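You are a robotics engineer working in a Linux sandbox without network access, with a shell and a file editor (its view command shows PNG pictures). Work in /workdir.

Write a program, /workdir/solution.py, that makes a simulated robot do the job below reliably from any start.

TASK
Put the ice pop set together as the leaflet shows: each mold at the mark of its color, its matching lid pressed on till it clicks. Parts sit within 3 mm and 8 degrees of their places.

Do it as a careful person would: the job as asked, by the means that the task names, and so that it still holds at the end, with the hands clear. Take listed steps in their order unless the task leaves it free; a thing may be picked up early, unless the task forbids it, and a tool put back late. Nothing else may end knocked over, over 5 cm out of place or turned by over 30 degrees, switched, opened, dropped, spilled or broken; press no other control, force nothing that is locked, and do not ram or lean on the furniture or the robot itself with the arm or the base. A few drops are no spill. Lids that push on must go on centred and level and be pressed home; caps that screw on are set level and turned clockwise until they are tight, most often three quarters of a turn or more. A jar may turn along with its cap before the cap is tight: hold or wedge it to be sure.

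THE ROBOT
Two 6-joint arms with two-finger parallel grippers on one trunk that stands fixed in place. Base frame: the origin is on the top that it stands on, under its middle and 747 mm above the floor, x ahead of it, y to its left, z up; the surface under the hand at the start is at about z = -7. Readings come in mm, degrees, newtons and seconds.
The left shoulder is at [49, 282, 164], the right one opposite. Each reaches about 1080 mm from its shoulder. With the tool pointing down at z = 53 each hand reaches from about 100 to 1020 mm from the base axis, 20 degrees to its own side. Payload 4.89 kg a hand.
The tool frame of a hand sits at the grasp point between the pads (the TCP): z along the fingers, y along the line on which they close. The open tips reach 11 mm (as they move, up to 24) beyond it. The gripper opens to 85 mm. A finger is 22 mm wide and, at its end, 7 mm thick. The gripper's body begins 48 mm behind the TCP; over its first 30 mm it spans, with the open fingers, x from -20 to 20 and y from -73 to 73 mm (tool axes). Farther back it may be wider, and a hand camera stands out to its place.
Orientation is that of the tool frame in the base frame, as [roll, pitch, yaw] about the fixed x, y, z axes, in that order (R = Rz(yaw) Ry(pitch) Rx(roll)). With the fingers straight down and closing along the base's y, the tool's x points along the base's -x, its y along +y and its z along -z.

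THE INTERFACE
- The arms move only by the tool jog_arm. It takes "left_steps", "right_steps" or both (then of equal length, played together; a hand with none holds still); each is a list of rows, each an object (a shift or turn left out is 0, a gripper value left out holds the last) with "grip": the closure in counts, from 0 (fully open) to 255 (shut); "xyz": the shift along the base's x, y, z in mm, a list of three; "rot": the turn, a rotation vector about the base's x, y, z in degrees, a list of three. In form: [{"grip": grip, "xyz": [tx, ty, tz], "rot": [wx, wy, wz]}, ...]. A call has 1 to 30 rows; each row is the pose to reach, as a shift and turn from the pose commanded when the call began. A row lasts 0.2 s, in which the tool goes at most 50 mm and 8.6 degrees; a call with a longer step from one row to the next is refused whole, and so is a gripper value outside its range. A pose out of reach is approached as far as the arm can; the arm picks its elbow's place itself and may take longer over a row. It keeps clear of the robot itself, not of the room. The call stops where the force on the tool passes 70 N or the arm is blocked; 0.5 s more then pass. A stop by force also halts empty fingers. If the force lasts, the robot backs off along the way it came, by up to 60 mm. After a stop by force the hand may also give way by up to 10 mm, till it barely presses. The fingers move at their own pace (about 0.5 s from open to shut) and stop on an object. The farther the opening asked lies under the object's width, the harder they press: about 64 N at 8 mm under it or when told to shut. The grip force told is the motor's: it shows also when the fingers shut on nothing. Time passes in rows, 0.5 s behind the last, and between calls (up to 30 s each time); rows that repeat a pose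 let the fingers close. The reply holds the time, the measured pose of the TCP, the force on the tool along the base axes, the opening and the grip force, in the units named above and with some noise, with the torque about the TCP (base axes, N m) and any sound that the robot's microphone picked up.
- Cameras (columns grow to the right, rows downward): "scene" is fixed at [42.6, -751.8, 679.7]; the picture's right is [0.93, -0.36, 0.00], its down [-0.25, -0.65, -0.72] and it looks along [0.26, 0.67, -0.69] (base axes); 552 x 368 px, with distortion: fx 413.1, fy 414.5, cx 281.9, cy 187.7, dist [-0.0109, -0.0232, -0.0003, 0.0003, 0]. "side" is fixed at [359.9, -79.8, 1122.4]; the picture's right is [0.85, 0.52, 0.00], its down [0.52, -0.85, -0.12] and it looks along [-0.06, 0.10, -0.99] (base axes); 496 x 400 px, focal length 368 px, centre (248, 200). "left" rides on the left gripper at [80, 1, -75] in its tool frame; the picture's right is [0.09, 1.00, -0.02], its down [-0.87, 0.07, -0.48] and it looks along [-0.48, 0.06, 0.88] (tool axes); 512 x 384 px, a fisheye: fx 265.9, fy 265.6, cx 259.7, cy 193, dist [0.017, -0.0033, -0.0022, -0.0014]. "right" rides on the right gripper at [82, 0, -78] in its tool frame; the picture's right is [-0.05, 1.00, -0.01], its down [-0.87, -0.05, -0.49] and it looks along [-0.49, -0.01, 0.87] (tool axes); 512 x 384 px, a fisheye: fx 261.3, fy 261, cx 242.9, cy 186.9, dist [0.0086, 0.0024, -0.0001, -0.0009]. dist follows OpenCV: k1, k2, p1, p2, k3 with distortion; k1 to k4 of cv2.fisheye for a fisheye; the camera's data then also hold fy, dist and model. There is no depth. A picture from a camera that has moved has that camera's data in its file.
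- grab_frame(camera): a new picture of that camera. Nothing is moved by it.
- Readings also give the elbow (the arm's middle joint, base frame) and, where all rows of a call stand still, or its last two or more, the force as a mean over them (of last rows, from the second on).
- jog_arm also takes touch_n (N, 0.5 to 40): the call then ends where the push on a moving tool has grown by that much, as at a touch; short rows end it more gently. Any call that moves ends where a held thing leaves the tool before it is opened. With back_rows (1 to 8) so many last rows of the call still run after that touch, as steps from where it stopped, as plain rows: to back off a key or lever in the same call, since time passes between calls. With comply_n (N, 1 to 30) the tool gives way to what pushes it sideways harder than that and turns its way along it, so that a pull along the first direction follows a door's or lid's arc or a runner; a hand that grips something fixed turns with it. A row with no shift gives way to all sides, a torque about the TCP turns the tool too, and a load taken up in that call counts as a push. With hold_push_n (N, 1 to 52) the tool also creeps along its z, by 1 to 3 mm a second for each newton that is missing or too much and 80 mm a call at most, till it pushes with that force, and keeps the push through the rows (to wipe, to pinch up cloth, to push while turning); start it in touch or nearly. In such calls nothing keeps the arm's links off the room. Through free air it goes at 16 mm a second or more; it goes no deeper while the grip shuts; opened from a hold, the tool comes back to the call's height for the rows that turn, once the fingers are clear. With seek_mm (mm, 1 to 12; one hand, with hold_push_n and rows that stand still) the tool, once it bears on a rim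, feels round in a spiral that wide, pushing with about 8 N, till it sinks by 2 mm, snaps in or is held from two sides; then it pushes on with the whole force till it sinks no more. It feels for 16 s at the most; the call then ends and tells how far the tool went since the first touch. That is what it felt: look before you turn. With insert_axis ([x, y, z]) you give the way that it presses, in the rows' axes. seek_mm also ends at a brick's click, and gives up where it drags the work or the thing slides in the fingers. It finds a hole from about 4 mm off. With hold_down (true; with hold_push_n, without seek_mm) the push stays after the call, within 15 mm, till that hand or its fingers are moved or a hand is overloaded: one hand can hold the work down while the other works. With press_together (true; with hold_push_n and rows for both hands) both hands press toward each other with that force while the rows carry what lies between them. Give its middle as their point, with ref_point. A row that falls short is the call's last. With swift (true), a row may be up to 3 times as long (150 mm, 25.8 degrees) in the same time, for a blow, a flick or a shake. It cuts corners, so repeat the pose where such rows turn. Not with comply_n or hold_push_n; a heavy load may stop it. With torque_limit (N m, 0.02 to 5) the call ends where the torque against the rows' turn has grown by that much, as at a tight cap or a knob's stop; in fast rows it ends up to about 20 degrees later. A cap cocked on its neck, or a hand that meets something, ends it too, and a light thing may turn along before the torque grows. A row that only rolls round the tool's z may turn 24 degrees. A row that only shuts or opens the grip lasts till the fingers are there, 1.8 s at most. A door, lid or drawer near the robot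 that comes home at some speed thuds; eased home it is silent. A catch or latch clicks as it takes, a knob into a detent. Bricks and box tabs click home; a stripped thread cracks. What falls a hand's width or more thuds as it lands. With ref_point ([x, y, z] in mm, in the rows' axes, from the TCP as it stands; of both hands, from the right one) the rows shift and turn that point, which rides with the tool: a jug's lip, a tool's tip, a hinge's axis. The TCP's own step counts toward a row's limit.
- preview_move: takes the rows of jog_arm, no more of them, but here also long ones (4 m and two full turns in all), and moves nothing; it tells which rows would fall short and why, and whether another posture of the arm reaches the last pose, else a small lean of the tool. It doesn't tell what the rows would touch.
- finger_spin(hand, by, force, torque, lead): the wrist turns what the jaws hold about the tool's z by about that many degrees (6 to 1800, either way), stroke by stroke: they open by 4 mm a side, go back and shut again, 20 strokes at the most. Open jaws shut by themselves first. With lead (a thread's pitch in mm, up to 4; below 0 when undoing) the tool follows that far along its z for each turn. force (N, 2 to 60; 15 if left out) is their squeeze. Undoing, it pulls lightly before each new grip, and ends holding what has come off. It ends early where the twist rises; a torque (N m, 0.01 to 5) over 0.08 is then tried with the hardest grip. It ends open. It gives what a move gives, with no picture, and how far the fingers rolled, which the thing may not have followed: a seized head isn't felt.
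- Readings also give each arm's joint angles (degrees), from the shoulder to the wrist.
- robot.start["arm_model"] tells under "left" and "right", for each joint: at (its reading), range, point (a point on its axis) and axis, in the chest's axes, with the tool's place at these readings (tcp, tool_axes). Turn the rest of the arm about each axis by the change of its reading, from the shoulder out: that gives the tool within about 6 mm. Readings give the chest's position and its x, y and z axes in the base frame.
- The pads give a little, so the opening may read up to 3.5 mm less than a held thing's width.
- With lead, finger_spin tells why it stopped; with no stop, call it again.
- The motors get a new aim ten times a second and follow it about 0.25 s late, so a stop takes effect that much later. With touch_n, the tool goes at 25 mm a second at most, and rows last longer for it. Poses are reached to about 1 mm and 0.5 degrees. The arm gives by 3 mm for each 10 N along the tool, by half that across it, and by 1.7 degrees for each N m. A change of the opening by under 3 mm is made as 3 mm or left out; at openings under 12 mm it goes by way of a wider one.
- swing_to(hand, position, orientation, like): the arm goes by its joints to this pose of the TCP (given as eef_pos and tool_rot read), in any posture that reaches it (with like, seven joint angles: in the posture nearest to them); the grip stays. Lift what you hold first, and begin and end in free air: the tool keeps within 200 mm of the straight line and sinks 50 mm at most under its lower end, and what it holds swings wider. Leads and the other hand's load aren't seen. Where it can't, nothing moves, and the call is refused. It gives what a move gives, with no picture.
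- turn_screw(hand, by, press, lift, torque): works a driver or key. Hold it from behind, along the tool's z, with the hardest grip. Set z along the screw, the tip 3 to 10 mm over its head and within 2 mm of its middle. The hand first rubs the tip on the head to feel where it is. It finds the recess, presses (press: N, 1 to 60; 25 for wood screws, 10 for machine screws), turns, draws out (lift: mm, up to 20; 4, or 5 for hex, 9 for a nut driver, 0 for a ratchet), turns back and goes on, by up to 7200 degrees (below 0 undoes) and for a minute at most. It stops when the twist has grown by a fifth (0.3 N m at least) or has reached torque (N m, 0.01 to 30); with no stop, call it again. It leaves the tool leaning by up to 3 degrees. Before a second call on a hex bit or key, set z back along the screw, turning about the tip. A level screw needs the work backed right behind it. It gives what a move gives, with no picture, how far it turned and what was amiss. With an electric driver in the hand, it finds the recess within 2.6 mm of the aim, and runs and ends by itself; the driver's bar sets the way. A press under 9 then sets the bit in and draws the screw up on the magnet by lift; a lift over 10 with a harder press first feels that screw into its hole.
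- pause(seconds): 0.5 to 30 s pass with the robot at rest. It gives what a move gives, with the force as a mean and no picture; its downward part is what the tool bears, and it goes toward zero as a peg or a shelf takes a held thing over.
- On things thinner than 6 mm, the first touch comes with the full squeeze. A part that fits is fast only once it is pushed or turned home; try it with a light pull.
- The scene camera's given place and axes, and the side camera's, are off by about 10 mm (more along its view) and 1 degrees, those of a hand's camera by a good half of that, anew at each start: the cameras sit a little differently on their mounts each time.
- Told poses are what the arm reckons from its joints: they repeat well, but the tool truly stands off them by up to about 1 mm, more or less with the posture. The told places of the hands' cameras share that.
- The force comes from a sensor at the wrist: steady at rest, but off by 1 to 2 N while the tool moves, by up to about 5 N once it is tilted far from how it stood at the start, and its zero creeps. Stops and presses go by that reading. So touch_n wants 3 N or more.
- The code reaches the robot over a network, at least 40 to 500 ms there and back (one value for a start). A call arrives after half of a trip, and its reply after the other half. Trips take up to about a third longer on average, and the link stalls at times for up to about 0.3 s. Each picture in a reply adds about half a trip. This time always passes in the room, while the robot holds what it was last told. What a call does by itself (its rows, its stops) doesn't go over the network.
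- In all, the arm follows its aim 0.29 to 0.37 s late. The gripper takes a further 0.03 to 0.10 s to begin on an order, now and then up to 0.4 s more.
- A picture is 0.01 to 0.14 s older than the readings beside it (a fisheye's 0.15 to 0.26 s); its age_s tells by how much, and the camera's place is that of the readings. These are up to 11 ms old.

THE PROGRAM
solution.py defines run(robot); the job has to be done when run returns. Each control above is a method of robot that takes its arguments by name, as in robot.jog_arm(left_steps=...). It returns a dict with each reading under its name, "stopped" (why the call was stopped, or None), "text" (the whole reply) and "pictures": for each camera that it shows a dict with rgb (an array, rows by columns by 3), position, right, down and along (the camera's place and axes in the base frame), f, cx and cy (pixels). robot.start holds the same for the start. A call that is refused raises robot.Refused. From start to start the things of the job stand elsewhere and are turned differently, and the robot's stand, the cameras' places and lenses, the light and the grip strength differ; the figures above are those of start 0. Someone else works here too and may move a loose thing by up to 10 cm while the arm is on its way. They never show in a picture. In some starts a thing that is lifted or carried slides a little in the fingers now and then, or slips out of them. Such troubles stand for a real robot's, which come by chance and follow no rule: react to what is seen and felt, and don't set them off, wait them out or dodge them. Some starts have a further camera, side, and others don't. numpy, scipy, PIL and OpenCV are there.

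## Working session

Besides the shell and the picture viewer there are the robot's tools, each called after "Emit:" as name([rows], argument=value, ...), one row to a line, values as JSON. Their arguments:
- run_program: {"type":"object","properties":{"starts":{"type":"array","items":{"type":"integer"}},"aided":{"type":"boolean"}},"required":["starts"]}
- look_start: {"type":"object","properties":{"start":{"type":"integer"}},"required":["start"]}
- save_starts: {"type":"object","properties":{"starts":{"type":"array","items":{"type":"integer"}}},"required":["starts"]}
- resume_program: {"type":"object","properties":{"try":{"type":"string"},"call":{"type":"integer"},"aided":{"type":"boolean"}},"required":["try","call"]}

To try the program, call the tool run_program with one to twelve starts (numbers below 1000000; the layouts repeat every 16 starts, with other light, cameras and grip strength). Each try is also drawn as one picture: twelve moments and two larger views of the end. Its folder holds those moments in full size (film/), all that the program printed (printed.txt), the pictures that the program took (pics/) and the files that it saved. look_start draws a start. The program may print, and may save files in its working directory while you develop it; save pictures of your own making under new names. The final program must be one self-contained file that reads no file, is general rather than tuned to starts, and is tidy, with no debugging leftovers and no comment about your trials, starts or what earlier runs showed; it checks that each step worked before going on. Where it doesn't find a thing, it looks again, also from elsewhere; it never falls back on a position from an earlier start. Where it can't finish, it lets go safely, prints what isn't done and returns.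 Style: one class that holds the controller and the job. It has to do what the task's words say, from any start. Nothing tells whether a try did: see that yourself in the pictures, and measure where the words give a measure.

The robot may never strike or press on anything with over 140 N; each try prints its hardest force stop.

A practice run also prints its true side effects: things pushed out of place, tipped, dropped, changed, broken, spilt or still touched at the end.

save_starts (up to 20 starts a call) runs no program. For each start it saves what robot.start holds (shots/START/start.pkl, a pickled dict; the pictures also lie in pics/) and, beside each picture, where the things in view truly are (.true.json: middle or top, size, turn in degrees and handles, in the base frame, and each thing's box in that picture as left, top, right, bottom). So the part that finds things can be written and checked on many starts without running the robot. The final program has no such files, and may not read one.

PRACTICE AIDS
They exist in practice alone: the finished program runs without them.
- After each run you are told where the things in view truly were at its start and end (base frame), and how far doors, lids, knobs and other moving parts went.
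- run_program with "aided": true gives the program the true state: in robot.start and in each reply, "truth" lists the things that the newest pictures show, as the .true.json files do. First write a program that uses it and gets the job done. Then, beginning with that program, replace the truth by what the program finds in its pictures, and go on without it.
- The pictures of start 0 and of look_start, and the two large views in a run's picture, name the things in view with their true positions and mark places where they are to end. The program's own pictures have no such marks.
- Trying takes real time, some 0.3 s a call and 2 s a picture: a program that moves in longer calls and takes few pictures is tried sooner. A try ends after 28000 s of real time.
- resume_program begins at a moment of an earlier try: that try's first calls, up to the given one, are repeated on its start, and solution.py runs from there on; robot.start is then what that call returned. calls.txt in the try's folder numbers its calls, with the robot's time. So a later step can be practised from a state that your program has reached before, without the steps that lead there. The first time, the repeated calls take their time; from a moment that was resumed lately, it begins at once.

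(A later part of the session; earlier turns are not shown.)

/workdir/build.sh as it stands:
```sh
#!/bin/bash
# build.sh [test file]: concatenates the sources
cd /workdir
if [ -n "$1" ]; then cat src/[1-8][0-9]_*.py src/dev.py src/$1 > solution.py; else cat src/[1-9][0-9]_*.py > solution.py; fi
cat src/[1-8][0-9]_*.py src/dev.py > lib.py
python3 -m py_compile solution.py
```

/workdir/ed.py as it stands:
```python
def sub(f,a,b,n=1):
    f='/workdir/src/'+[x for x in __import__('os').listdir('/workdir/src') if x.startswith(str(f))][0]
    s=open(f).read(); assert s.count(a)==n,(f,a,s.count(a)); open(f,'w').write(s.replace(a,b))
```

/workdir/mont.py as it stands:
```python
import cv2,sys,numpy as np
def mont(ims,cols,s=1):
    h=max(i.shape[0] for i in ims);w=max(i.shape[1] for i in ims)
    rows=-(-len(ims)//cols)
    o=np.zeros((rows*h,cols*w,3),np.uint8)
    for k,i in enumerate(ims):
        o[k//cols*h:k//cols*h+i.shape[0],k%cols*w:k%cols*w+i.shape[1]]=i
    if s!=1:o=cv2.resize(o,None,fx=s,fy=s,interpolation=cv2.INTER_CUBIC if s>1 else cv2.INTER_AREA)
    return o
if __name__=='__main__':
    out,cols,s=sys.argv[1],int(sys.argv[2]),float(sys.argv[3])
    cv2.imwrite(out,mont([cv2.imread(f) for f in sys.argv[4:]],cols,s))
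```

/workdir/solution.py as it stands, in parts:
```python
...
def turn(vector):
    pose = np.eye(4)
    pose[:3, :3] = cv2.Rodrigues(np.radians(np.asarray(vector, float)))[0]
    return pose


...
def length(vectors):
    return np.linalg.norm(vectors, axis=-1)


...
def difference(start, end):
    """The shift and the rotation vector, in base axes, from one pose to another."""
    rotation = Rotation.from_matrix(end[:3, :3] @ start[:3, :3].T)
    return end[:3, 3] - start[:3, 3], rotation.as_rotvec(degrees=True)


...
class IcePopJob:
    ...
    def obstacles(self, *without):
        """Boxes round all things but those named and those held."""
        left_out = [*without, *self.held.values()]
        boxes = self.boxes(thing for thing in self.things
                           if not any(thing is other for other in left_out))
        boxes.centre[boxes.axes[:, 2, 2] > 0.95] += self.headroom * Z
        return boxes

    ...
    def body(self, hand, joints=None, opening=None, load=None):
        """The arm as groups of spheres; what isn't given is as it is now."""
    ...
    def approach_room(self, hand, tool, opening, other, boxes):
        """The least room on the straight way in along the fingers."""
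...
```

View /workdir/v/a.png

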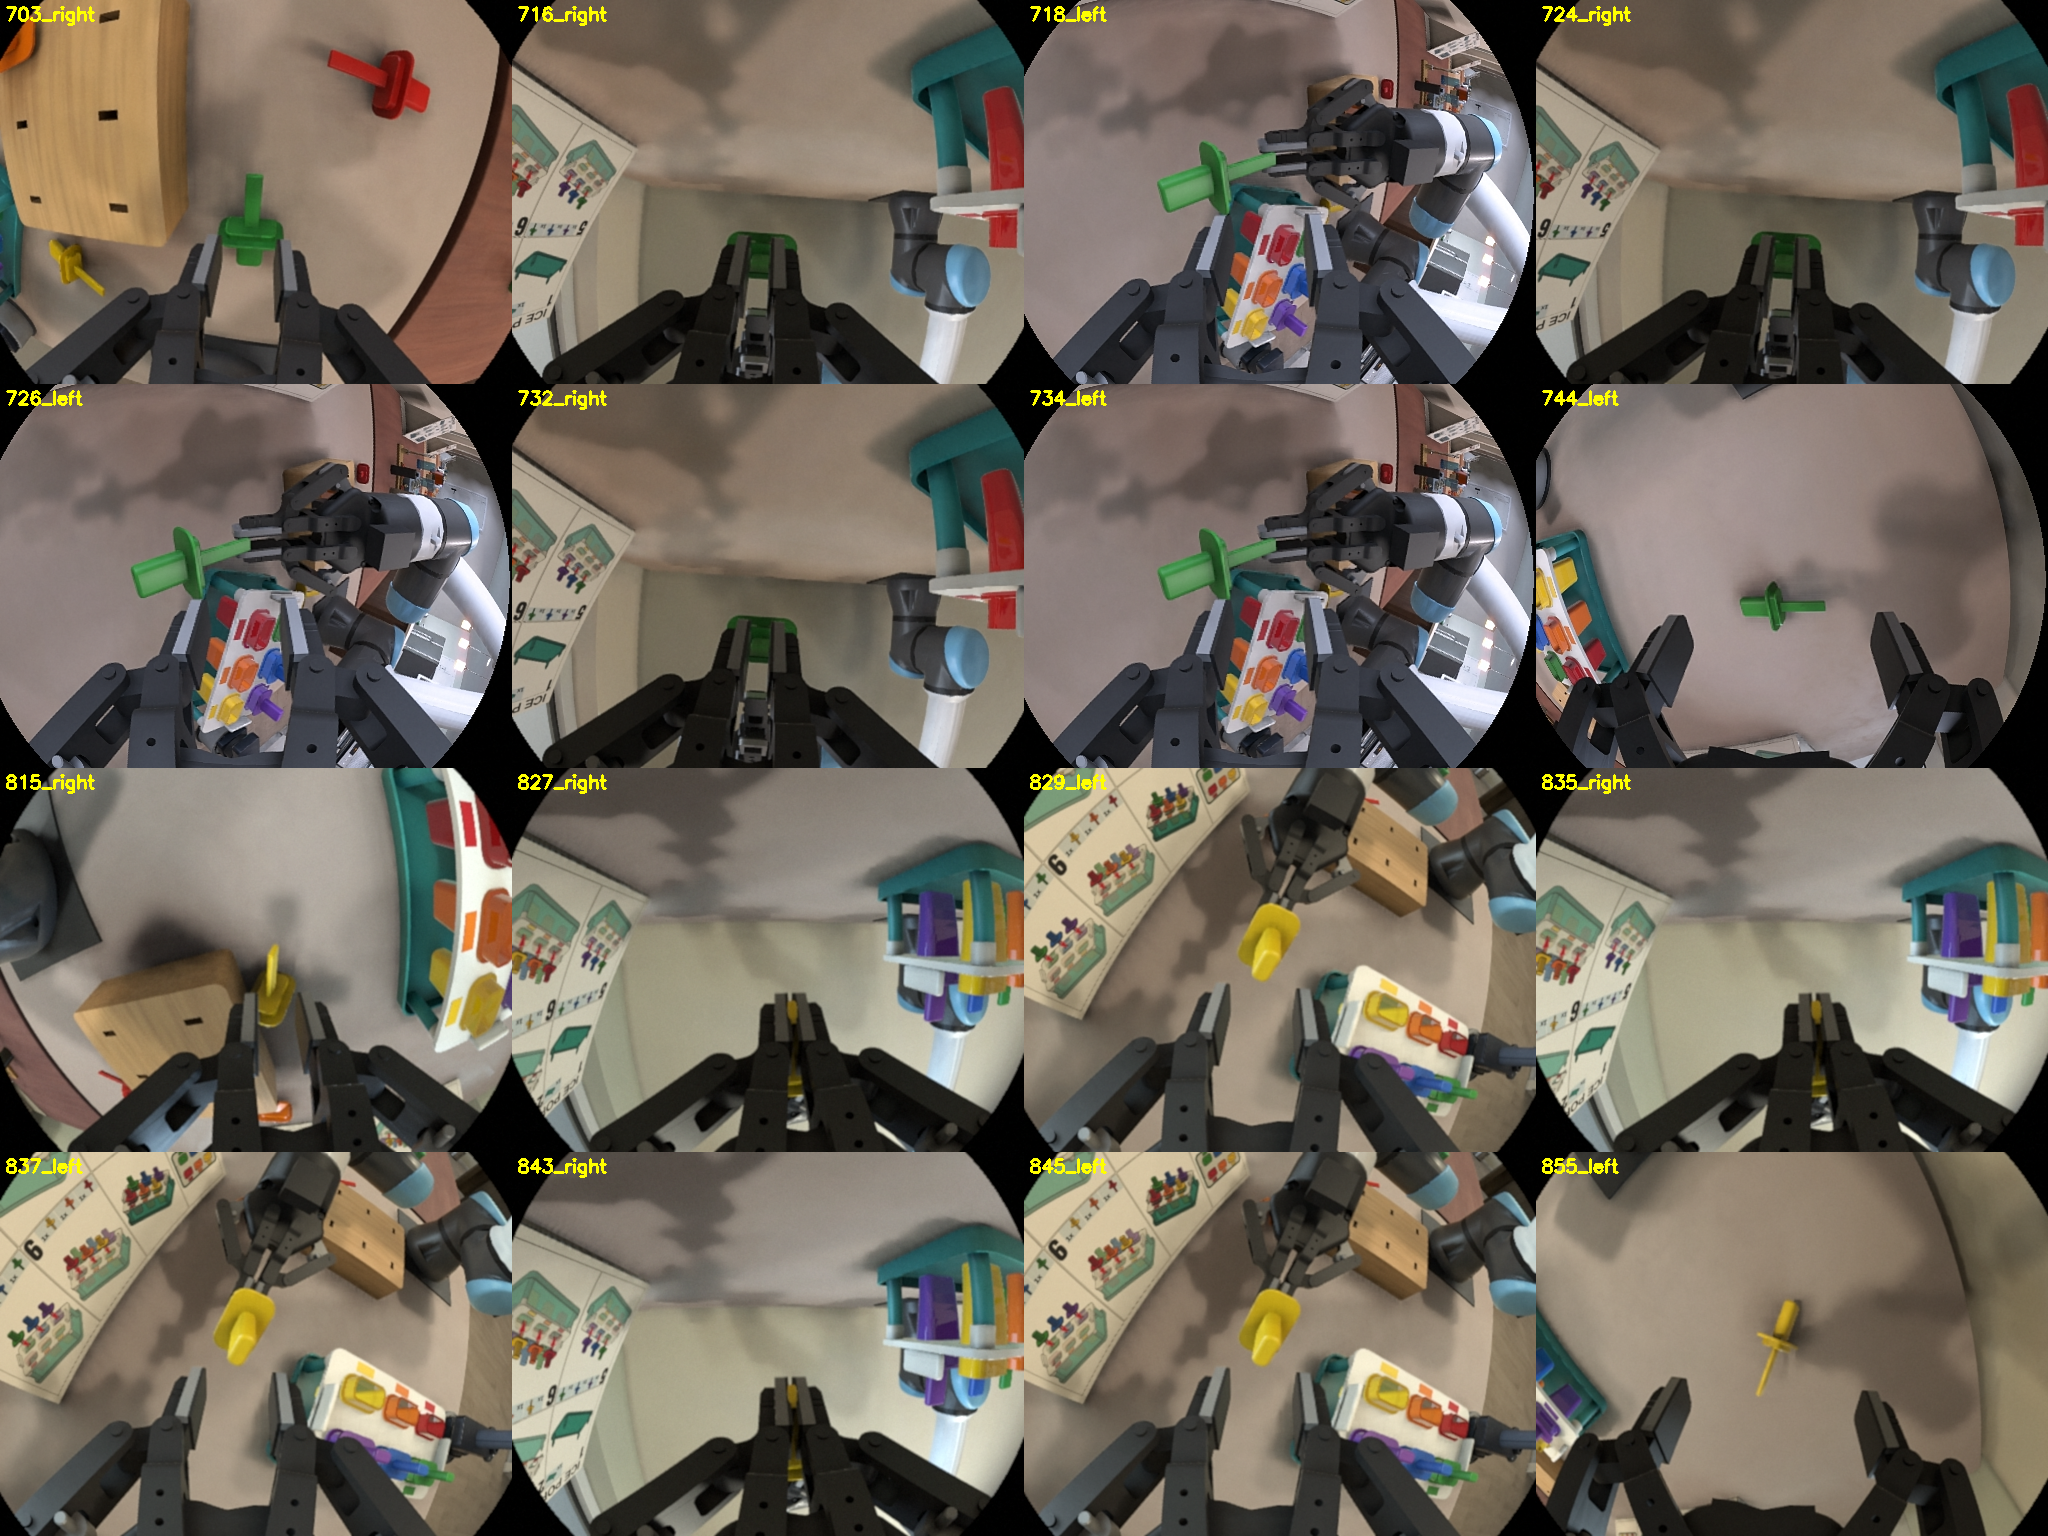

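```bash
cd /workdir && cat src/50_plan.py
```

```text
    # ------------------------------------------------------------ planning

    def grasp_of(self, hand):
        """The hand's grasp on what it holds. A grasp has the tool's pose in the thing's axes."""
        return SimpleNamespace(tool=inverse(self.held[hand].in_tool), width=self.opening(hand))

    def top_grasps(self, thing):
        """The two grasps from straight above."""
        tips, width, spare = TOP_GRASPS[thing.kind]
        width *= self.scale
        tool = shift((tips * self.scale + tip_reach(width)) * Z) @ DOWN
        return [SimpleNamespace(tool=tool @ turn(flip * Z), width=width, depth=0.0,
                                opening=width + spare, cost=0.0) for flip in (0, 180)]

    def side_grasps(self, thing):
        """Grasps across a part, from roughly above, as deep as what it lies on allows."""
        floor = max(apply(thing.pose, np.concatenate(self.pieces(thing)))[:, 2].min() - 1, self.table)
        leans = [0] if thing.pose[2, 2] > 0.9 else range(-33, 34, 11)
        for (z, widths, cost), face, lean, pitch, flip in product(
                WAISTS[thing.kind], range(4), leans, range(-48, 85, 12), (0, 180)):
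            width = widths[face % 2] * self.scale
            tool = (shift(z * self.scale * Z) @ turn((90 * face + lean) * Z) @ turn((90 + pitch) * X)
                    @ turn((90 + flip) * Z))
            across, closing, ahead, height = (thing.pose @ tool)[2]
            if ahead < -0.55:
                spare = height - floor - 3 - 11 * abs(across) - (width / 2 + 14) * abs(closing)
                depth = min(spare / -ahead, 13)
                if depth > 1.5:
                    tilt = np.degrees(np.arccos(min(-ahead, 1)))
                    yield SimpleNamespace(
                        tool=tool @ shift((depth - tip_reach(width)) * Z), width=width, depth=depth,
                        opening=width + 16, cost=4 + cost + (lean / 6) ** 2 + tilt / 9 + 10 / depth)

    def approach_room(self, hand, tool, opening, other, boxes):
        """The least room on the straight way in along the fingers."""
        room = np.inf
        for back in np.linspace(0, APPROACH, 4):
            room = min(room, self.room_at(hand, tool @ shift(-back * Z), other, boxes, opening))
            if room < -4:
                break
        return room

    def fitted_in(self, hand, thing, grasp, other, boxes):
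        """A grasp and its room. In a tight spot the fingers open less, then also go less deep."""
        room = self.approach_room(hand, thing.pose @ grasp.tool, grasp.opening, other, boxes)
        for wanted, back in ((4, 0), (1.2, max(grasp.depth - 3, 0))):
            if -9 < room < wanted:
                grasp = SimpleNamespace(tool=grasp.tool @ shift(-back * Z), width=grasp.width,
                                        opening=grasp.width + 9, cost=grasp.cost + 4)
                room = self.approach_room(hand, thing.pose @ grasp.tool, grasp.opening, other, boxes)
        return grasp, room

    def ranked_grasps(self, thing):
        """The free grasps of a thing where it is, as (cost, hand, grasp), the best first."""
        grasps = [] if thing is self.frame else list(self.side_grasps(thing))
        own = self.boxes([thing])
        grasps = [grasp for grasp in grasps if box_gap(
            moved(thing.pose @ grasp.tool, gripper_spheres(round(grasp.width + 12))), own) > 0]
        if thing.pose[2, 2] > 0.6:
            grasps += self.top_grasps(thing)
        boxes, ranked = self.obstacles(thing), []
        for hand in HANDS:
            other = self.parked(OTHER[hand])
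            for grasp in grasps:
                grasp, room = self.fitted_in(hand, thing, grasp, other, boxes)
                room += 0.5 * thing.troubles
                if room > 1.2:
                    reach_over = (max(0, 50 - SIDE[hand] * (thing.pose @ grasp.tool)[1, 3]) / 140) ** 2
                    variety = thing.troubles * self.rng.random()
                    ranked.append((grasp.cost + reach_over + variety + 40 / min(room, 12), hand, grasp))
        return sorted(ranked, key=lambda choice: choice[0])

    def seat(self, thing, slot=None):
        """The pose at which a thing belongs, or that which it would have in another slot."""
        if thing is self.frame:
            return self.stand.pose @ shift(FRAME_ON_STAND * self.scale * Z)
        hole = HOLES[self.slots[thing.color][0] if slot is None else slot]
        sunk = FLANGE if thing.kind == "mold" else FLANGE - RIM + PLATE
        return self.frame.pose @ shift((hole - sunk * Z) * self.scale)

    def easiest_turn(self, hand, thing, grasp, pose, yaws):
        """The pose, turned by one of the yaws, at which the hand sets a thing down best; or None."""
        beneath = [self.frame, self.twin(thing) if thing.kind == "lid" else None]
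        other, boxes, best = self.parked(OTHER[hand]), self.obstacles(thing, *beneath), (-np.inf, None)
        for yaw in yaws:
            turned = pose_of((turn(yaw * Z) @ pose)[:3, :3], pose[:3, 3])
            room = min(self.room_at(hand, shift(up * Z) @ turned @ grasp.tool, other, boxes,
                                    grasp.width + RELEASE) for up in (0, 30, HOVER))
            if room > 1.5:
                merit = min(room, 20) - abs(self.solve(hand, turned @ grasp.tool)[5]) / 10
                best = max(best, (merit, turned), key=lambda choice: choice[0])
        return best[1]

    def layings(self, hand):
        """Poses of the tool at which what it holds, or else its fingers, are just above the table."""
        thing, grasp, boxes = self.held[hand], self.grasp_of(hand), self.obstacles()
        fingers = moved(grasp.tool, gripper_spheres(round(grasp.width + RELEASE)))
        spheres = np.r_[fingers, np.pad(np.concatenate(self.pieces(thing)), ((0, 0), (0, 1)))]
        rests = [turn(tilt) @ turn(flip * Z) for tilt, _ in RESTS[thing.kind] for flip in (0, 180)]
        spots = sorted(product(range(330, 540, 35), range(-330, 340, 55), [self.table]),
                       key=lambda spot: abs(spot[1]) / 8 - box_gap(np.array([[*spot, 0]]), boxes))
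        for rest in sorted(rests, key=lambda rest: (rest @ grasp.tool)[2, 2]):
            height = 3 - (moved(rest, spheres) @ [0, 0, 1, -1]).min()
            for spot in spots[:8]:
                pose = shift(spot + height * Z) @ rest
                pose = self.easiest_turn(hand, thing, grasp, pose, range(0, 360, 30))
                if pose is not None:
                    yield pose @ grasp.tool

    def meeting(self, giver, thing, held):
        """A pose at which the giver can hand a part over, and the taker's grasp; or None."""
        taker, boxes, best = OTHER[giver], self.obstacles(thing), (7, None)
        wrist = -held.tool[:3, 2]
        roll = turn(np.degrees(np.arctan2(wrist[1], -wrist[0])) * Z)
        for place, heading, tilt in product(MEETINGS, (0, 25, -25), (45, 25, 65)):
            pose = (shift(place + self.table * Z) @ turn((heading + 90 * SIDE[taker]) * Z)
                    @ turn(tilt * Y) @ roll @ shift(-self.middle(thing)))
            joints = self.solve(giver, pose @ held.tool)
            if joints is None or box_gap(moved(pose, rod(0 * Z, 100 * Z, 30)), boxes) < 25:
                continue
            for grasp in self.top_grasps(thing):
                room = self.approach_room(taker, pose @ grasp.tool, grasp.opening,
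                                          self.body(giver, joints, held.width), boxes)
                if room > best[0]:
                    other = self.body(taker, self.solve(taker, pose @ grasp.tool), grasp.width)
                    room = min(room, self.approach_room(giver, pose @ held.tool, held.width + RELEASE,
                                                        other, boxes))
                if room > best[0] + 1:
                    best = (room, (pose, grasp))
            if best[0] > 12:
                break
        return best[1]

    def next_step(self, hand, thing, grasp):
        """With this grasp, the step that brings a thing nearer to its seat; or None."""
        tips = apply(grasp.tool, tip_reach(grasp.width) * Z)
        if grasp.tool[2, 2] < -0.6 and tips[2] > (TOP_GRASPS[thing.kind][0] - 5) * self.scale:
            seat = self.easiest_turn(hand, thing, grasp, self.seat(thing), (0, 180))
            return None if seat is None else partial(self.set_in, hand, seat)
        if thing is self.frame or grasp.tool[2, 0] > 0 or self.easiest_turn(
                OTHER[hand], thing, self.top_grasps(thing)[0], self.seat(thing), (0, 180)) is None:
            return None
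        plan = self.meeting(hand, thing, grasp)
        return plan and partial(self.hand_over, hand, *plan)

    def choices(self, thing):
        """Hands and grasps to try: first the good ones that lead on, then the best of all."""
        ranked = self.ranked_grasps(thing)
        yield from islice(((hand, grasp) for cost, hand, grasp in ranked[:30]
                           if cost < ranked[0][0] + 9 and self.next_step(hand, thing, grasp)), 4)
        yield from ((hand, grasp) for _, hand, grasp in ranked[:6])

    def pushes(self, thing):
        """Strokes (hand, start, shift) that push a lying part into the open, the best first."""
        boxes, spheres = self.obstacles(thing), moved(thing.pose, self.spheres(thing))
        middle = apply(thing.pose, self.middle(thing))
        strokes = []
        for heading in range(0, 360, 20):
            way = turn(heading * Z)[:3, 0]
            gaps = [box_gap(moved(shift(way * far), spheres), boxes) for far in (0, 15, 30, STROKE)]
            if min(gaps) > min(gaps[0], 0) - 2:
                outlying = length((middle + STROKE * way)[:2] - [400, 0])
                strokes.append((outlying / 3 - min(gaps[-1], 50) + 5 * self.rng.random(), heading, way))
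        leans = [0 * X] + [angle * axis for angle in (22, -22, 44, -44) for axis in (X, Y)]
        for _, heading, way in sorted(strokes):
            behind = ((middle - spheres[:, :3]) @ way).max() + 20
            tips = np.r_[(middle - behind * way)[:2], max(middle[2] - 8, self.table + 9)]
            stroke = (STROKE + 10) * way
            for lean, hand, spin in product(leans, HANDS, range(4)):
                tool = (shift(tips) @ turn(heading * Z) @ turn(lean) @ turn(90 * spin * Z) @ DOWN
                        @ shift(-tip_reach(0) * Z))
                other = self.parked(OTHER[hand])
                if all(self.approach_room(hand, shift(part * stroke) @ tool, 0, other, boxes) > 3
                       for part in (0, 0.5, 1)):
                    yield hand, tool, stroke
```

```bash
cd /workdir && cat src/30_see.py; cat held_test.py; cat off.py
```

```text
    # ------------------------------------------------------------ seeing

    def picture(self, hand):
        self.take_reading(self.robot.pause(seconds=0.5))
        shot = self.robot.grab_frame(camera=hand)["pictures"][hand]
        axes = Rotation.from_matrix(np.array([shot["right"], shot["down"], shot["along"]]).T)
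        view = SimpleNamespace(
            hand=hand, raw=shot["rgb"], told=pose_of(axes.as_matrix(), shot["position"]),
            focal=np.array([shot["f"], shot["fy"]]), centre=np.array([shot["cx"], shot["cy"]]),
            lens=np.r_[shot["dist"][::-1], 1.0],
            robot=np.r_[self.body("left").whole, self.body("right").whole, TRUNK])
        return self.develop(view)

    def develop(self, view):
        """Apply what is known of the camera's mount and color cast to a view."""
        view.pose = view.told @ self.mount[view.hand]
        balanced = (view.raw * self.gains[view.hand] / 255).astype(np.float32)
        view.rgb = cv2.GaussianBlur(balanced, (0, 0), 0.6)
        view.hsv = cv2.cvtColor(view.rgb, cv2.COLOR_RGB2HSV)
        return view

    def look(self, hand, target, distance, heading, dip, reserved=()):
        """A list with the view from the free viewpoint nearest to the one asked for, if there is one.

        The viewpoint also leaves room for the other arm in the reserved postures.
        """
        others, boxes = [self.body(OTHER[hand]), *reserved], self.obstacles()
        changes = sorted(product((0, 60, 130), (0, 25, -25, 55, -55, 90, -90), (0, -15, 15, -30)),
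                         key=lambda change: np.abs(change) @ [0.6, 1, 1.5])
        tools = (shift(target) @ turn((heading + aside) * Z) @ turn((dip + steeper - 90) * Y)
                 @ shift((distance + farther) * Z) @ turn(29 * Y) @ DOWN @ shift([-81, 0, 77])
                 for farther, aside, steeper in changes)
        free = (tool for tool in tools
                if all(self.room_at(hand, tool, other, boxes, WIDE_OPEN) > 15 for other in others))
        for tool in islice(free, 0, 20, 4):
            poses = self.route(hand, tool)
            if poses:
                self.arrive(hand, poses)
                self.set_opening(hand, WIDE_OPEN)
                return [self.picture(hand)]
        return []

    @staticmethod
    def visible(view, points, boxes):
        """Which points lie in the picture, behind neither a box nor the robot."""
        eye, pixels = view.pose[:3, 3], project(view, points)
        rays, spheres = unit(points - eye), view.robot[:, :3] - eye
        along = rays @ spheres.T
        behind_robot = (((spheres ** 2).sum(1) - along ** 2 < (view.robot[:, 3] + 1.5) ** 2)
                        & (along > 25) & (along < length(points - eye)[:, None] + 5))
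        return (np.all((pixels > 4) & (pixels < np.subtract(view.raw.shape[1::-1], 5)), axis=1)
                & (rays @ view.pose[:3, 2] > 0.53) & ~behind_robot.any(1)
                & ~screened(boxes, eye, points))

    @staticmethod
    def blobs(view, color, z, least, most, level):
        """Patches of a color whose area, taken to lie at height z, is within the bounds."""
        mask = (likeness(view.hsv, color) > level).astype(np.uint8)
        mask = cv2.morphologyEx(mask, cv2.MORPH_CLOSE, np.ones((3, 3), np.uint8))
        count, labels, stats, centres = cv2.connectedComponentsWithStats(mask)
        found = []
        for label in range(1, count):
            point = at_height(view, centres[label], z)
            area = stats[label, 4] * (length(point - view.pose[:3, 3]) / view.focal[0]) ** 2
            if least < area < most:
                found.append(SimpleNamespace(color=color, pixel=centres[label], point=point,
                                             size=stats[label, 4], mask=labels == label, view=view))
        return found

    def patches(self, thing, views, unexplained):
        """Blobs that may show a thing, even before a paler backdrop of its hue.

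        If so asked, they leave out what its mark and its twin cover.
        """
        least, most = (250, 9000) if thing.color in COLORS else (12000, 70000)
        twin, z, found = self.twin(thing), self.table + 30, []
        for view in views:
            covered = 0
            if unexplained and twin:
                covered = silhouette(view, [self.mark(thing.color)], self.frame.pose)
                if twin.pose is not None:
                    covered |= silhouette(view, self.pieces(twin), twin.pose)
                covered = cv2.dilate(covered, np.ones((7, 7), np.uint8))
            for backdrop in self.blobs(view, thing.color, z, most, np.inf, 0.35):
                saturation = view.hsv[..., 1]
                covered |= backdrop.mask & (saturation < np.median(saturation[backdrop.mask]) + 0.2)
            found += self.blobs(view, thing.color, z, least, most, 0.35 + covered)
        return [blob for blob in found if length(blob.point - blob.view.pose[:3, 3]) < SIGHT]

    def mark(self, color):
        return prism(28, 12, 0.2, -0.1, 0, MARKS[self.slots[color][0]]) * self.scale

    def painted(self, thing, pose):
        """The pieces of a thing that show by their color, and these colors."""
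        if thing is self.frame:
            return [self.mark(color) for color in COLORS], COLORS
        pieces = self.pieces(thing, pose)
        return pieces, [thing.color] * len(pieces)

    def edges(self, view, thing, pose, boxes, reach):
        """Seek the picture's edges within reach (pixels) of the thing's outline at this pose."""
        eye = view.pose[:3, 3]
        pieces, colors = self.painted(thing, pose)
        spacing = 5.0 if thing.kind in ("stand", "block") else 2.0
        local_eye = apply(inverse(pose), eye)
        points, normals, numbers = outline(pieces, local_eye, spacing)
        pale = (thing.kind == "mold") & (numbers == 0)
        pale[pale] = glancing(local_eye / self.scale, (points - normals)[pale] / self.scale)
        points, normals = apply(pose, points), normals @ pose[:3, :3].T
        visible = self.visible(view, points, boxes)
        blends = screened(self.boxes([self.twin(thing)]), eye, 4 * (points + 1.5 * normals) - 3 * eye)
        seen = visible & ~pale & ~blends
        if seen.sum() < 12 or length(pose[:3, 3] - eye) > SIGHT:
            return None
        points, normals, colors = points[seen], normals[seen], np.array(colors)[numbers[seen]]
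        pixel_size = np.maximum(length(points - eye) / view.focal[0], 0.7)
        steps = np.arange(-reach - 2.5, reach + 2.6, 0.5)
        across = normals[:, None] * np.outer(pixel_size, steps)[..., None]
        strips = sample(view.rgb, project(view, points[:, None] + across))
        hsv = cv2.cvtColor(strips, cv2.COLOR_RGB2HSV)
        inside = np.zeros(hsv.shape[:2])
        for color in set(colors):
            inside[colors == color] = likeness(hsv[colors == color], color)
        fall = np.clip(inside[:, :-8] - inside[:, 8:], 0, 1)
        if thing.color in COLORS:
            tints = tint(hsv, thing.color)
            fading = np.clip(4 * (tints[:, :-8] - tints[:, 8:] - 0.02), 0, 0.4)
            fall = np.maximum(fall, fading * (1 - inside[:, 8:]))
        change = strips[:, 5:-3] - strips[:, 3:-5]
        contrast = length(change - 0.6 * change.mean(2, keepdims=True))
        strength = contrast * np.minimum(fall, 0.5) * (1 - 0.5 * (steps[4:-4] / (reach + 0.5)) ** 2)
        rows, best = np.arange(len(points)), strength[:, 1:-1].argmax(1) + 1
        before, peak, after = (contrast[rows, best + k] for k in (-1, 0, 1))
        fraction = np.clip((after - before) / np.maximum(4 * peak - 2 * (before + after), 1e-6), -1, 1)
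        return SimpleNamespace(points=points, normals=normals, pixel_size=pixel_size,
                               miss=steps[best + 4] + fraction / 2, share=visible.mean(),
                               sure=np.clip((fall[rows, best] - 0.1) / 0.3, 0, 1))

    def fit(self, thing, guess, views, slack, reach=8, axes=np.eye(3)):
        """Fit a thing's outline to the views, with so much slack along and about the axes.

        The result has the pose, the share of the seen outline that lies on edges (score), how much
        more of it does than doesn't (merit) and the greatest share that one view shows (seen).
        """
        boxes = self.boxes(other for other in self.things if other is not thing)
        pose, strayed, prior = guess, np.zeros(6), np.diag(1.0 / np.square(slack))
        for reach in [r for r in (24, 16, 12, 8, 8, 5, 5, 3, 3, 2, 2) if r <= reach]:
            found = [e for e in (self.edges(view, thing, pose, boxes, reach) for view in views) if e]
            pivot = apply(pose, self.middle(thing))
            matrix, pull = prior.copy(), -prior @ strayed
            for e in found:
                levers = np.radians(np.cross(e.points - pivot, e.normals))
                slopes = np.c_[e.normals @ axes, levers @ axes] / e.pixel_size[:, None]
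                weights = 0.3 * e.sure / (1 + (3 * e.miss / reach) ** 2) / reach
                matrix += slopes.T * weights @ slopes
                pull += slopes.T * weights @ e.miss
            step = np.linalg.solve(matrix, pull)
            strayed += step
            pose = shift(pivot + axes @ step[:3]) @ turn(axes @ step[3:]) @ shift(-pivot) @ pose
        hits = [e.sure * (np.abs(e.miss) < 1.2) for e in found]
        return SimpleNamespace(pose=pose, middle=apply(pose, self.middle(thing)),
                               score=np.concatenate(hits).mean() if hits else 0.0,
                               merit=sum((hit - 0.5) @ (1 / e.pixel_size) for hit, e in zip(hits, found)),
                               seen=max((e.share for e in found), default=0.0))

    def find_marks(self, view, z):
        """The pose at height z that explains most marks in a view, and each color's slot."""
        blobs = [blob for color in COLORS for blob in self.blobs(view, color, z, 90, 650, 0.25)]
        marks = MARKS * self.scale
        best = (0.0, None, {})
        for one, two in combinations(blobs, 2):
            seen = two.point - one.point
            for i, j in product(self.slots[one.color], self.slots[two.color]):
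                span = marks[j] - marks[i]
                if i == j or one.color == two.color or abs(length(seen) / length(span) - 1) > 0.18:
                    continue
                spread = marks * length(seen) / length(span)
                angle = np.degrees(np.arctan2(np.cross(span, seen)[2], span @ seen))
                pose = shift(one.point) @ turn(angle * Z) @ shift(-spread[i])
                gaps = cdist([blob.point for blob in blobs], apply(pose, spread))
                near = {blobs[b].color: (k, gaps[b, k]) for k, b in enumerate(gaps.argmin(0))
                        if gaps[b, k] < 10 and k in self.slots[blobs[b].color]}
                merit = sum(1 - gap / 30 for _, gap in near.values())
                if len(near) >= 4 and merit > best[0]:
                    best = (merit, pose, {color: [k] for color, (k, _) in near.items()})
        return best[1:]

    def overlap(self, blob, thing, pose):
        """How alike a blob and the thing's silhouette are, their middles laid on each other."""
        pixels = cv2.findNonZero(silhouette(blob.view, self.pieces(thing, pose), pose))
        if pixels is None:
            return 0.0
        pixels = np.round(pixels[:, 0] - pixels.mean(0) + blob.pixel).astype(int)
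        columns, rows = np.clip(pixels, 0, np.subtract(blob.mask.shape[::-1], 1)).T
        common = blob.mask[rows, columns].sum()
        return common / (len(pixels) + blob.size - common)

    def sites(self, thing, views, resting):
        """Blobs that may show the thing, with the tilts that it may have and its middle for each.

        A resting thing's height is known. Any other is placed where the rays of two blobs meet.
        """
        blobs = self.patches(thing, views, unexplained=False)
        if resting:
            for blob in blobs:
                yield [blob], [(tilt, at_height(blob.view, blob.pixel, self.table + self.scale * z))
                               for tilt, z in RESTS[thing.kind]]
        else:
            for pair, point in crossings(self.patches(thing, views, unexplained=True) + blobs):
                yield pair, [(tilt, point) for tilt in TILTS]

    def spot(self, thing, views, taken, resting):
        """The good fits of a thing anywhere in the views, but for at the places taken."""
        slack, reach = (RESTING if resting else FREE, 12) if thing.color in COLORS else (LEVEL, 24)
        fits = [self.fit(thing, self.seat(thing, slot), views, FREE, reach)
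                for slot in range(0 if resting else 6)]
        for blobs, options in self.sites(thing, views, resting):
            explained = taken + [fit.middle for fit in fits if fit.score > 0.85]
            if any(length(place - point) < 15 for place in explained for _, point in options):
                continue
            guesses = []
            for tilt, point in options:
                if np.any(point < [-100, -760, self.table - 10]) or np.any(point > [850, 760, 200]):
                    continue
                poses = [shift(point) @ turn(yaw * Z) @ turn(tilt) @ shift(-self.middle(thing))
                         for yaw in range(0, 360 if length(tilt) % 180 else 180, 15)]
                merits = np.array([np.mean([self.overlap(blob, thing, pose) for blob in blobs])
                                   for pose in poses])
                peaks = merits >= np.maximum(np.roll(merits, 1), np.roll(merits, -1)).clip(0.4)
                guesses += [(merits[k], poses[k]) for k in np.flatnonzero(peaks)]
            for _, pose in sorted(guesses, key=lambda guess: -guess[0])[:4]:
                pose = self.fit(thing, pose, [blob.view for blob in blobs], slack, reach).pose
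                fits.append(self.fit(thing, pose, views, slack, 5))
        solid = self.boxes(part for part in self.parts.values() if part.seated)
        return [fit for fit in fits if fit.seen > 0.6 and fit.score > 0.62
                and box_gap(np.array([[*fit.middle + 4 * Z, 0]]), solid) > 0]

    def find_leaflet(self, views):
        """The pose of the leaflet's page, from the two bold stands that are drawn on it; or None."""
        blobs = [blob for view in views for level in (0.15, 0.5)
                 for blob in self.blobs(view, "teal", self.table + 100, 150, 6000, level)]
        points = [point for _, point in crossings(blobs) if point[0] > 450]
        span, best = DRAWINGS[0] - DRAWINGS[1], (30, None)
        for upper, lower in product(points, repeat=2):
            seen = upper - lower
            size = length(seen) / length(span)
            heading = turn(np.degrees(np.arctan2(seen[1], seen[0]) - np.arctan2(span[1], span[0])) * Z)
            feet = [upper, lower] - apply(heading, DRAWINGS * size)
            miss = np.abs(feet[:, 2] - self.table).sum()
            if 0.85 < size < 1.15 and heading[0, 1] > 0.85 and miss < best[0]:
                best = (miss, shift([*feet[0, :2], self.table]) @ heading @ turn(LEAFLET_SLOPE * X))
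        return best[1]

    def find_wall(self, views, heading):
        """A point on the table's left edge, along which a wall stands, and its outward normal."""
        offsets = np.arange(500.0, 780.0, 2)
        ranked = []
        for yaw in heading + np.arange(-8, 8.1, 0.5):
            line = apply(shift([330, 0, self.table]) @ turn(yaw * Z), np.linspace(-200 * X, 200 * X, 80))
            sharpness = 0
            for view in views:
                strip = sample(view.rgb, project(view, line[:, None] + np.outer(offsets, Y)))
                strip = cv2.blur(np.log(strip + 0.05), (1, 7))
                step = strip[:, 4:] - strip[:, :-4]
                sharpness += length(step[:, 4:-4] - (step[:, 8:] + step[:, :-8]) / 2).clip(0, 0.06).mean(0)
            ranked.append((sharpness.max(), yaw, offsets[6 + sharpness.argmax()]))
        _, yaw, offset = max(ranked)
        return np.array([330, offset, 0]), turn(yaw * Z)[:3, 1]

from off import *
import sys
from multiprocessing import Pool
def terr2(j,t,pose,v):
    nm={'mold':'ice pop mold','lid':'stick lid'}[t.kind]; c=apply(pose,KINDS[nm][1]*j.scale*Z)
    L=[x for x in v.truth if x['name']==nm]
    if not L: return np.nan,np.nan
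    q=min(L,key=lambda x:length(x['centre']-c))
    return length(q['centre']-c),abs(zxz(pose)[4]-q['tilt'])
def cases(f):
    state,items=pickle.load(open(f,'rb')); j=fake(0); vars(j).update(state)
    for call,stage,name,views in items:
        views=[j.develop(SimpleNamespace(**v)) for v in views]; v=views[-1]
        for t,d in zip(j.things,v.things): vars(t).update(d)
        j.held={h:n and named(j,n) for h,n in v.held.items()}; j.reading=v.reading
        t=named(j,name); h=[h for h in HANDS if j.held[h] is t][0]
        yield j,call,stage,t,h,views
def one(f):
    rows=[]
    for j,call,stage,t,h,views in cases(f):
        before=terr2(j,t,t.pose,views[-1])
        try: j.measure_held(h,views); ok=1
        except RuntimeError: ok=0
        sc=j.fit(t,t.pose,views,(.1,)*6,2).score
        rows.append((f[10:-4],call,stage,t.name,ok,sc,*before,*terr2(j,t,t.pose,views[-1])))
    return rows
if __name__=='__main__':
    R=sum(Pool(2).map(one,sorted(glob.glob('/tmp/held/*.pkl')),1),[])
    pickle.dump(R,open('/tmp/held_%s.res'%sys.argv[1],'wb'))
    for kind in('mold','lid'):
        for st in('pick','hand_over','after','set_in'):
            A=np.array([r[4:] for r in R if r[2]==st and kind in r[3] and r[6]<60])
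            print(kind,st,len(A),'unseen',int((1-A[:,0]).sum()),'score %.3f p5 %.2f'%(A[:,1].mean(),np.percentile(A[:,1],5)),'bad before',int(((A[:,2]>4)|(A[:,3]>5)).sum()),'bad after',int(((A[:,4]>4)|(A[:,5]>5)).sum()),'mean',A[:,4:].mean(0))
    if len(sys.argv)>2:
        for r in R:
            if r[6]<60 and (r[8]>4 or r[9]>5): print(*r[:5],np.round(r[5:],1))
from lib import *
import glob,json,truth
def fake(s):
    st=pickle.load(open(f'/workdir/shots/{s}/start.pkl','rb'))
    return IcePopJob(SimpleNamespace(start=st,Refused=Exception))
def load(run):
    s=int(run.split('start')[1]); j=fake(0)
    d=pickle.load(open(f'/workdir/runs/{run}/survey.pkl','rb'))
    vars(j).update(d['state']); true_poses.scale=j.scale
    return j,[j.develop(SimpleNamespace(**v)) for v in d['views']],s
RUNS=['006_start%d'%k for k in (0,1,18,3,4,5,8,12)]+['008_start%d'%k for k in (7,9,13,14)]
WALLS={0:(12,612),1:(1.5,564),2:(-11,614),3:(-8,590),4:(-9.5,686),5:(-1,654),7:(-1.5,570),8:(-.5,604),9:(-12,648),12:(3,714),13:(-2,560),14:(-4.5,556)}
def world(s):
    j=fake(s); tr=truth.things(s); T=true_poses(tr); j.scale=true_poses.scale; j.surveyed=True
    cols={'mold':list(COLORS),'lid':list(COLORS)}
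    for (k,p),t in zip(T,tr):
        if k in cols:
            if k=='lid' and t['tilt']>109: p=p@turn(90*Z)
            j.parts[k,cols[k].pop()].pose=p
        else: getattr(j,k).pose=p
        if k=='stand': j.table=p[2,3]
        if k=='leaflet': lf=t
    q=j.leaflet.pose@shift([0,-lf['size'][1]/2-8,0]); q[2,3]=j.table; j.leaflet.pose=q@turn(55*X)
    yaw,off=WALLS.get(s%16,(lf['yaw']+90,q[1,3]+580))
    j.bounds['left']=(np.array([330,off,0]),turn(yaw*Z)[:3,1]); j.bounds['far']=(apply(q,[0,220,0]),q[:3,1])
    return j
LAYOUTS=[0,1,18,3,4,5,6,7,8,9,10,11,12,13,14,15]
from mont import mont
def show(run,calls,cols=3,s=1,out='v/a.png',crop=None):
    j,vs,_=load(run); ims=[]
    for c in calls:
        v=vs[c] if c<0 else min(vs,key=lambda v:abs(v.call-c))
        ts=[SimpleNamespace(**t) for t in v.things]; j.leaflet=ts[3]
        im=draw(j,v,[(j.pieces(t),t.pose,(255,0,255)) for t in ts if t.pose is not None],s)
        if crop: im=im[crop[1]*s:crop[3]*s,crop[0]*s:crop[2]*s].copy()
        cv2.putText(im,'%d %s'%(v.call,v.hand),(3,14),0,.5,(0,255,255)); ims.append(im)
    cv2.imwrite(out,mont(ims,cols))
def at(run,call):
    j,vs,_=load(run); k=int(np.argmin([abs(v.call-call) for v in vs])); v=vs[k]
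    for t,d in zip(j.things,v.things): vars(t).update(d)
    j.held={h:n and [t for t in j.things if t.name==n][0] for h,n in v.held.items()}
    j.reading=getattr(v,'reading',j.reading)
    return j,vs[:k+1]
if __name__=='__main__':
    import sys; show(sys.argv[1],[int(a) for a in sys.argv[2:]])
def terr(j,t,pose,v):
    c=[q@turn(a*Z)@shift(j.middle(t)) for k,q in true_poses(v.truth) if k==t.kind for a in(0,180)]
    e=min((difference(q,pose@shift(j.middle(t))) for q in c),key=lambda d:length(d[0])+length(d[1]))
    return '%s %s'%((e[0]@pose[:3,:3]).round(1),(e[1]@pose[:3,:3]).round(1))
def gaps(j,arm,other,boxes):
    links = np.r_[arm.fore, arm.head] + [0, 0, 0, 8]
    outer = np.r_[links, arm.gripper]
    moving = np.r_[outer, arm.upper]
    d=dict(box=box_gap(moving, boxes), trunk=sphere_gap(outer, TRUNK), other=sphere_gap(moving, other.whole),
                   self1=sphere_gap(np.r_[arm.head, arm.gripper], np.r_[arm.foot, arm.upper]),
                   self2=sphere_gap(arm.gripper, arm.fore),
                   table=5 * (outer[:, 2] - outer[:, 3] - j.table).min(),
                   **{k:((point - outer[:, :3]) @ outward - outer[:, 3]).min() for k,(point, outward) in j.bounds.items()})
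    return {k:round(float(v)) for k,v in d.items() if v<70}
def put(j,h,tool):
    j.reading=dict(j.reading)
    j.reading[h+'_tool_rot']=Rotation.from_matrix(tool[:3,:3]).as_euler('xyz',degrees=True); j.reading[h+'_eef_pos']=tool[:3,3]
    j.reading[h+'_joint angles']=np.insert(j.solve(h,tool),2,0)
import re
_c={}
def at(run,call):
    if run not in _c: _c.clear(); _c[run]=load(run)
    j,vs,_=_c[run]; k=int(np.argmin([abs(v.call-call) for v in vs])); v=vs[k]
    for t,d in zip(j.things,v.things): vars(t).update(d)
    j.held={h:n and [t for t in j.things if t.name==n][0] for h,n in v.held.items()}
    j.reading=getattr(v,'reading',j.reading)
    return j,vs[:k+1]
def named(j,n): return [t for t in j.things if t.name==n][0]
def err(j,t,pose,v):
    c=[q@turn(a*Z)@shift(j.middle(t)) for k,q in true_poses(v.truth) if k==t.kind for a in(0,180)]
    if not c: return np.array([np.nan]*2)
    e=min((difference(q,pose@shift(j.middle(t))) for q in c),key=lambda d:length(d[0])+length(d[1]))
    return np.array([length(e[0]),length(e[1])])
def shows(items,cols=3,s=1,crop=None,out='v/a.png'):
    ims=[]
    for r,c in items:
        j,vs=at(r,c); v=vs[-1]
        im=draw(j,v,[(j.pieces(t),t.pose,(255,0,255)) for t in j.things if t.pose is not None],s)
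        if crop: im=im[crop[1]*s:crop[3]*s,crop[0]*s:crop[2]*s].copy()
        cv2.putText(im,'%s %d %s'%(r[9:],v.call,v.hand),(3,14),0,.5,(0,255,255)); ims.append(im)
    cv2.imwrite(out,mont(ims,cols))
```

```bash
cd /workdir && cp solution.py solution_v1_8of8.py && python3 - <<'E'
from ed import sub
sub(10,'''         + [turn(angle * Y) for angle in (12, -12, 25, -25, 40, -40)])''','''         + [turn(sign * angle * Y) for angle in (12, 25, 40, 55, 70, 85) for sign in (1, -1)])''')
sub(60,'''        if self.approach_room(taker, tool, grasp.opening, self.body(giver), self.obstacles()) < 2:
''','''        room = self.approach_room(taker, tool, grasp.opening, self.body(giver), self.obstacles())
        if room < 2 or length(difference(pose, thing.pose)[1]) > 30:
''')
E
./build.sh t_job.py; ls /tmp/held | wc -l; (time python3 held_test.py new) 2>&1 | tail -12; python3 - <<'E'
import glob; print(glob.glob('/tmp/held_*.res'))
E
```

```text
39
mold pick 270 unseen 0 score 0.972 p5 0.90 bad before 3 bad after 6 mean [1.09 0.78]
mold hand_over 255 unseen 1 score 0.929 p5 0.80 bad before 27 bad after 4 mean [1.29 1.32]
mold after 250 unseen 0 score 0.887 p5 0.78 bad before 10 bad after 2 mean [1.18 1.08]
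mold set_in 225 unseen 0 score 0.910 p5 0.78 bad before 15 bad after 5 mean [1.21 0.8 ]
lid pick 231 unseen 0 score 0.924 p5 0.65 bad before 3 bad after 16 mean [2.   0.55]
lid hand_over 164 unseen 0 score 0.924 p5 0.84 bad before 5 bad after 0 mean [1.02 0.45]
lid after 156 unseen 0 score 0.936 p5 0.86 bad before 0 bad after 0 mean [0.92 0.28]
lid set_in 225 unseen 5 score 0.892 p5 0.52 bad before 30 bad after 9 mean [1.37 0.78]

real	1m38.186s
user	3m9.671s
sys	0m2.039s
['/tmp/held_x.res', '/tmp/held_new.res', '/tmp/held_base.res']
```

Emit:
run_program(starts=[2001,2002], aided=true)

```text
start 2001: the program ran to its end; ended at 1688 s after 879 calls; force stops 0; side effects: none; picture: runs/029_start2001/film.png
truly, at the start (base frame, mm): ice pop stand middle [230.0, -51.0, 29.0], turned 154.0 degrees; mold frame middle [491.0, -16.0, 14.0], turned -79.0 degrees; ice pop mold middle [405.0, 271.0, 9.0], turned -95.0 degrees; ice pop mold middle [191.0, 183.0, 9.0], turned 107.0 degrees; ice pop mold middle [164.0, 306.0, 9.0], turned -71.0 degrees; ice pop mold middle [415.0, 163.0, 9.0], turned 104.0 degrees; ice pop mold middle [304.0, 151.0, 9.0], turned 76.0 degrees; ice pop mold middle [354.0, 435.0, 9.0], turned 84.0 degrees; stick lid middle [463.0, -497.0, 13.0], turned -1.0 degrees; stick lid middle [456.0, -235.0, 51.0], turned -77.0 degrees; stick lid middle [235.0, -246.0, 13.0], turned 170.0 degrees; stick lid middle [334.0, -426.0, 13.0], turned -83.0 degrees; stick lid middle [526.0, -302.0, 13.0], turned -21.0 degrees; stick lid middle [396.0, -243.0, 51.0], turned 98.0 degrees; ice pop set leaflet middle [706.0, -73.0, 129.0], turned -91.0 degrees; drying block middle [402.0, -285.0, 23.0], turned -82.0 degrees
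truly, at the end (base frame, mm): ice pop stand middle [230.0, -51.0, 29.0], turned 154.0 degrees; mold frame middle [230.0, -51.0, 72.0], turned 153.0 degrees; ice pop mold middle [305.0, -54.0, 48.0], turned 153.0 degrees; ice pop mold middle [243.0, -23.0, 48.0], turned -27.0 degrees; ice pop mold middle [183.0, 6.0, 48.0], turned 153.0 degrees; ice pop mold middle [276.0, -109.0, 48.0], turned -26.0 degrees; ice pop mold middle [216.0, -79.0, 48.0], turned -26.0 degrees; ice pop mold middle [155.0, -49.0, 48.0], turned -27.0 degrees; stick lid middle [305.0, -54.0, 83.0], turned 154.0 degrees; stick lid middle [243.0, -23.0, 83.0], turned 153.0 degrees; stick lid middle [183.0, 6.0, 83.0], turned -27.0 degrees; stick lid middle [276.0, -109.0, 83.0], turned 153.0 degrees; stick lid middle [216.0, -79.0, 83.0], turned -27.0 degrees; stick lid middle [155.0, -49.0, 83.0], turned -27.0 degrees
white frame: the white frame has slipped from the right hand
red lid: the red lid has slid in the right hand
The set is put together.

start 2002: the program ran to its end; ended at 133 s after 87 calls; force stops 0; side effects: none; picture: runs/029_start2002/film.png
truly, at the start (base frame, mm): ice pop stand middle [390.0, 1101.0, 32.0], turned 20.0 degrees; mold frame middle [624.0, 1038.0, 16.0], turned -104.0 degrees; ice pop mold middle [690.0, 1461.0, 11.0], turned -110.0 degrees; ice pop mold middle [398.0, 1264.0, 11.0], turned -90.0 degrees; ice pop mold middle [441.0, 1536.0, 11.0], turned -105.0 degrees; ice pop mold middle [620.0, 1374.0, 11.0], turned -80.0 degrees; ice pop mold middle [665.0, 1284.0, 11.0], turned -93.0 degrees; ice pop mold middle [463.0, 1424.0, 11.0], turned -142.0 degrees; stick lid middle [491.0, 681.0, 15.0], turned -73.0 degrees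; stick lid middle [612.0, 817.0, 53.0], turned 133.0 degrees; stick lid middle [359.0, 859.0, 15.0], turned 5.0 degrees; stick lid middle [241.0, 782.0, 15.0], turned 99.0 degrees; stick lid middle [563.0, 632.0, 15.0], turned 84.0 degrees; stick lid middle [525.0, 861.0, 53.0], turned 63.0 degrees; seal ring middle [453.0, 141.0, 19.0], turned -100.0 degrees; seal ring middle [363.0, 156.0, 19.0], turned -100.0 degrees
truly, at the end (base frame, mm): ice pop stand middle [390.0, 1101.0, 32.0], turned 20.0 degrees; mold frame middle [624.0, 1038.0, 16.0], turned -104.0 degrees; ice pop mold middle [690.0, 1461.0, 11.0], turned -110.0 degrees; ice pop mold middle [398.0, 1264.0, 11.0], turned -90.0 degrees; ice pop mold middle [441.0, 1536.0, 11.0], turned -105.0 degrees; ice pop mold middle [620.0, 1374.0, 11.0], turned -80.0 degrees; ice pop mold middle [665.0, 1284.0, 11.0], turned -93.0 degrees; ice pop mold middle [463.0, 1424.0, 11.0], turned -142.0 degrees; stick lid middle [491.0, 681.0, 15.0], turned -73.0 degrees; stick lid middle [612.0, 817.0, 53.0], turned 133.0 degrees; stick lid middle [359.0, 859.0, 15.0], turned 5.0 degrees; stick lid middle [241.0, 782.0, 15.0], turned 99.0 degrees; stick lid middle [563.0, 632.0, 15.0], turned 84.0 degrees; stick lid middle [525.0, 861.0, 53.0], turned 63.0 degrees
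Looking again: the frame's marks aren't found
Looking again: the frame's marks aren't found
Giving up: the frame's marks aren't found
Not in place: white frame, purple mold, blue mold, green mold, yellow mold, orange mold, red mold, purple lid, blue lid, green lid, yellow lid, orange lid, red lid
```

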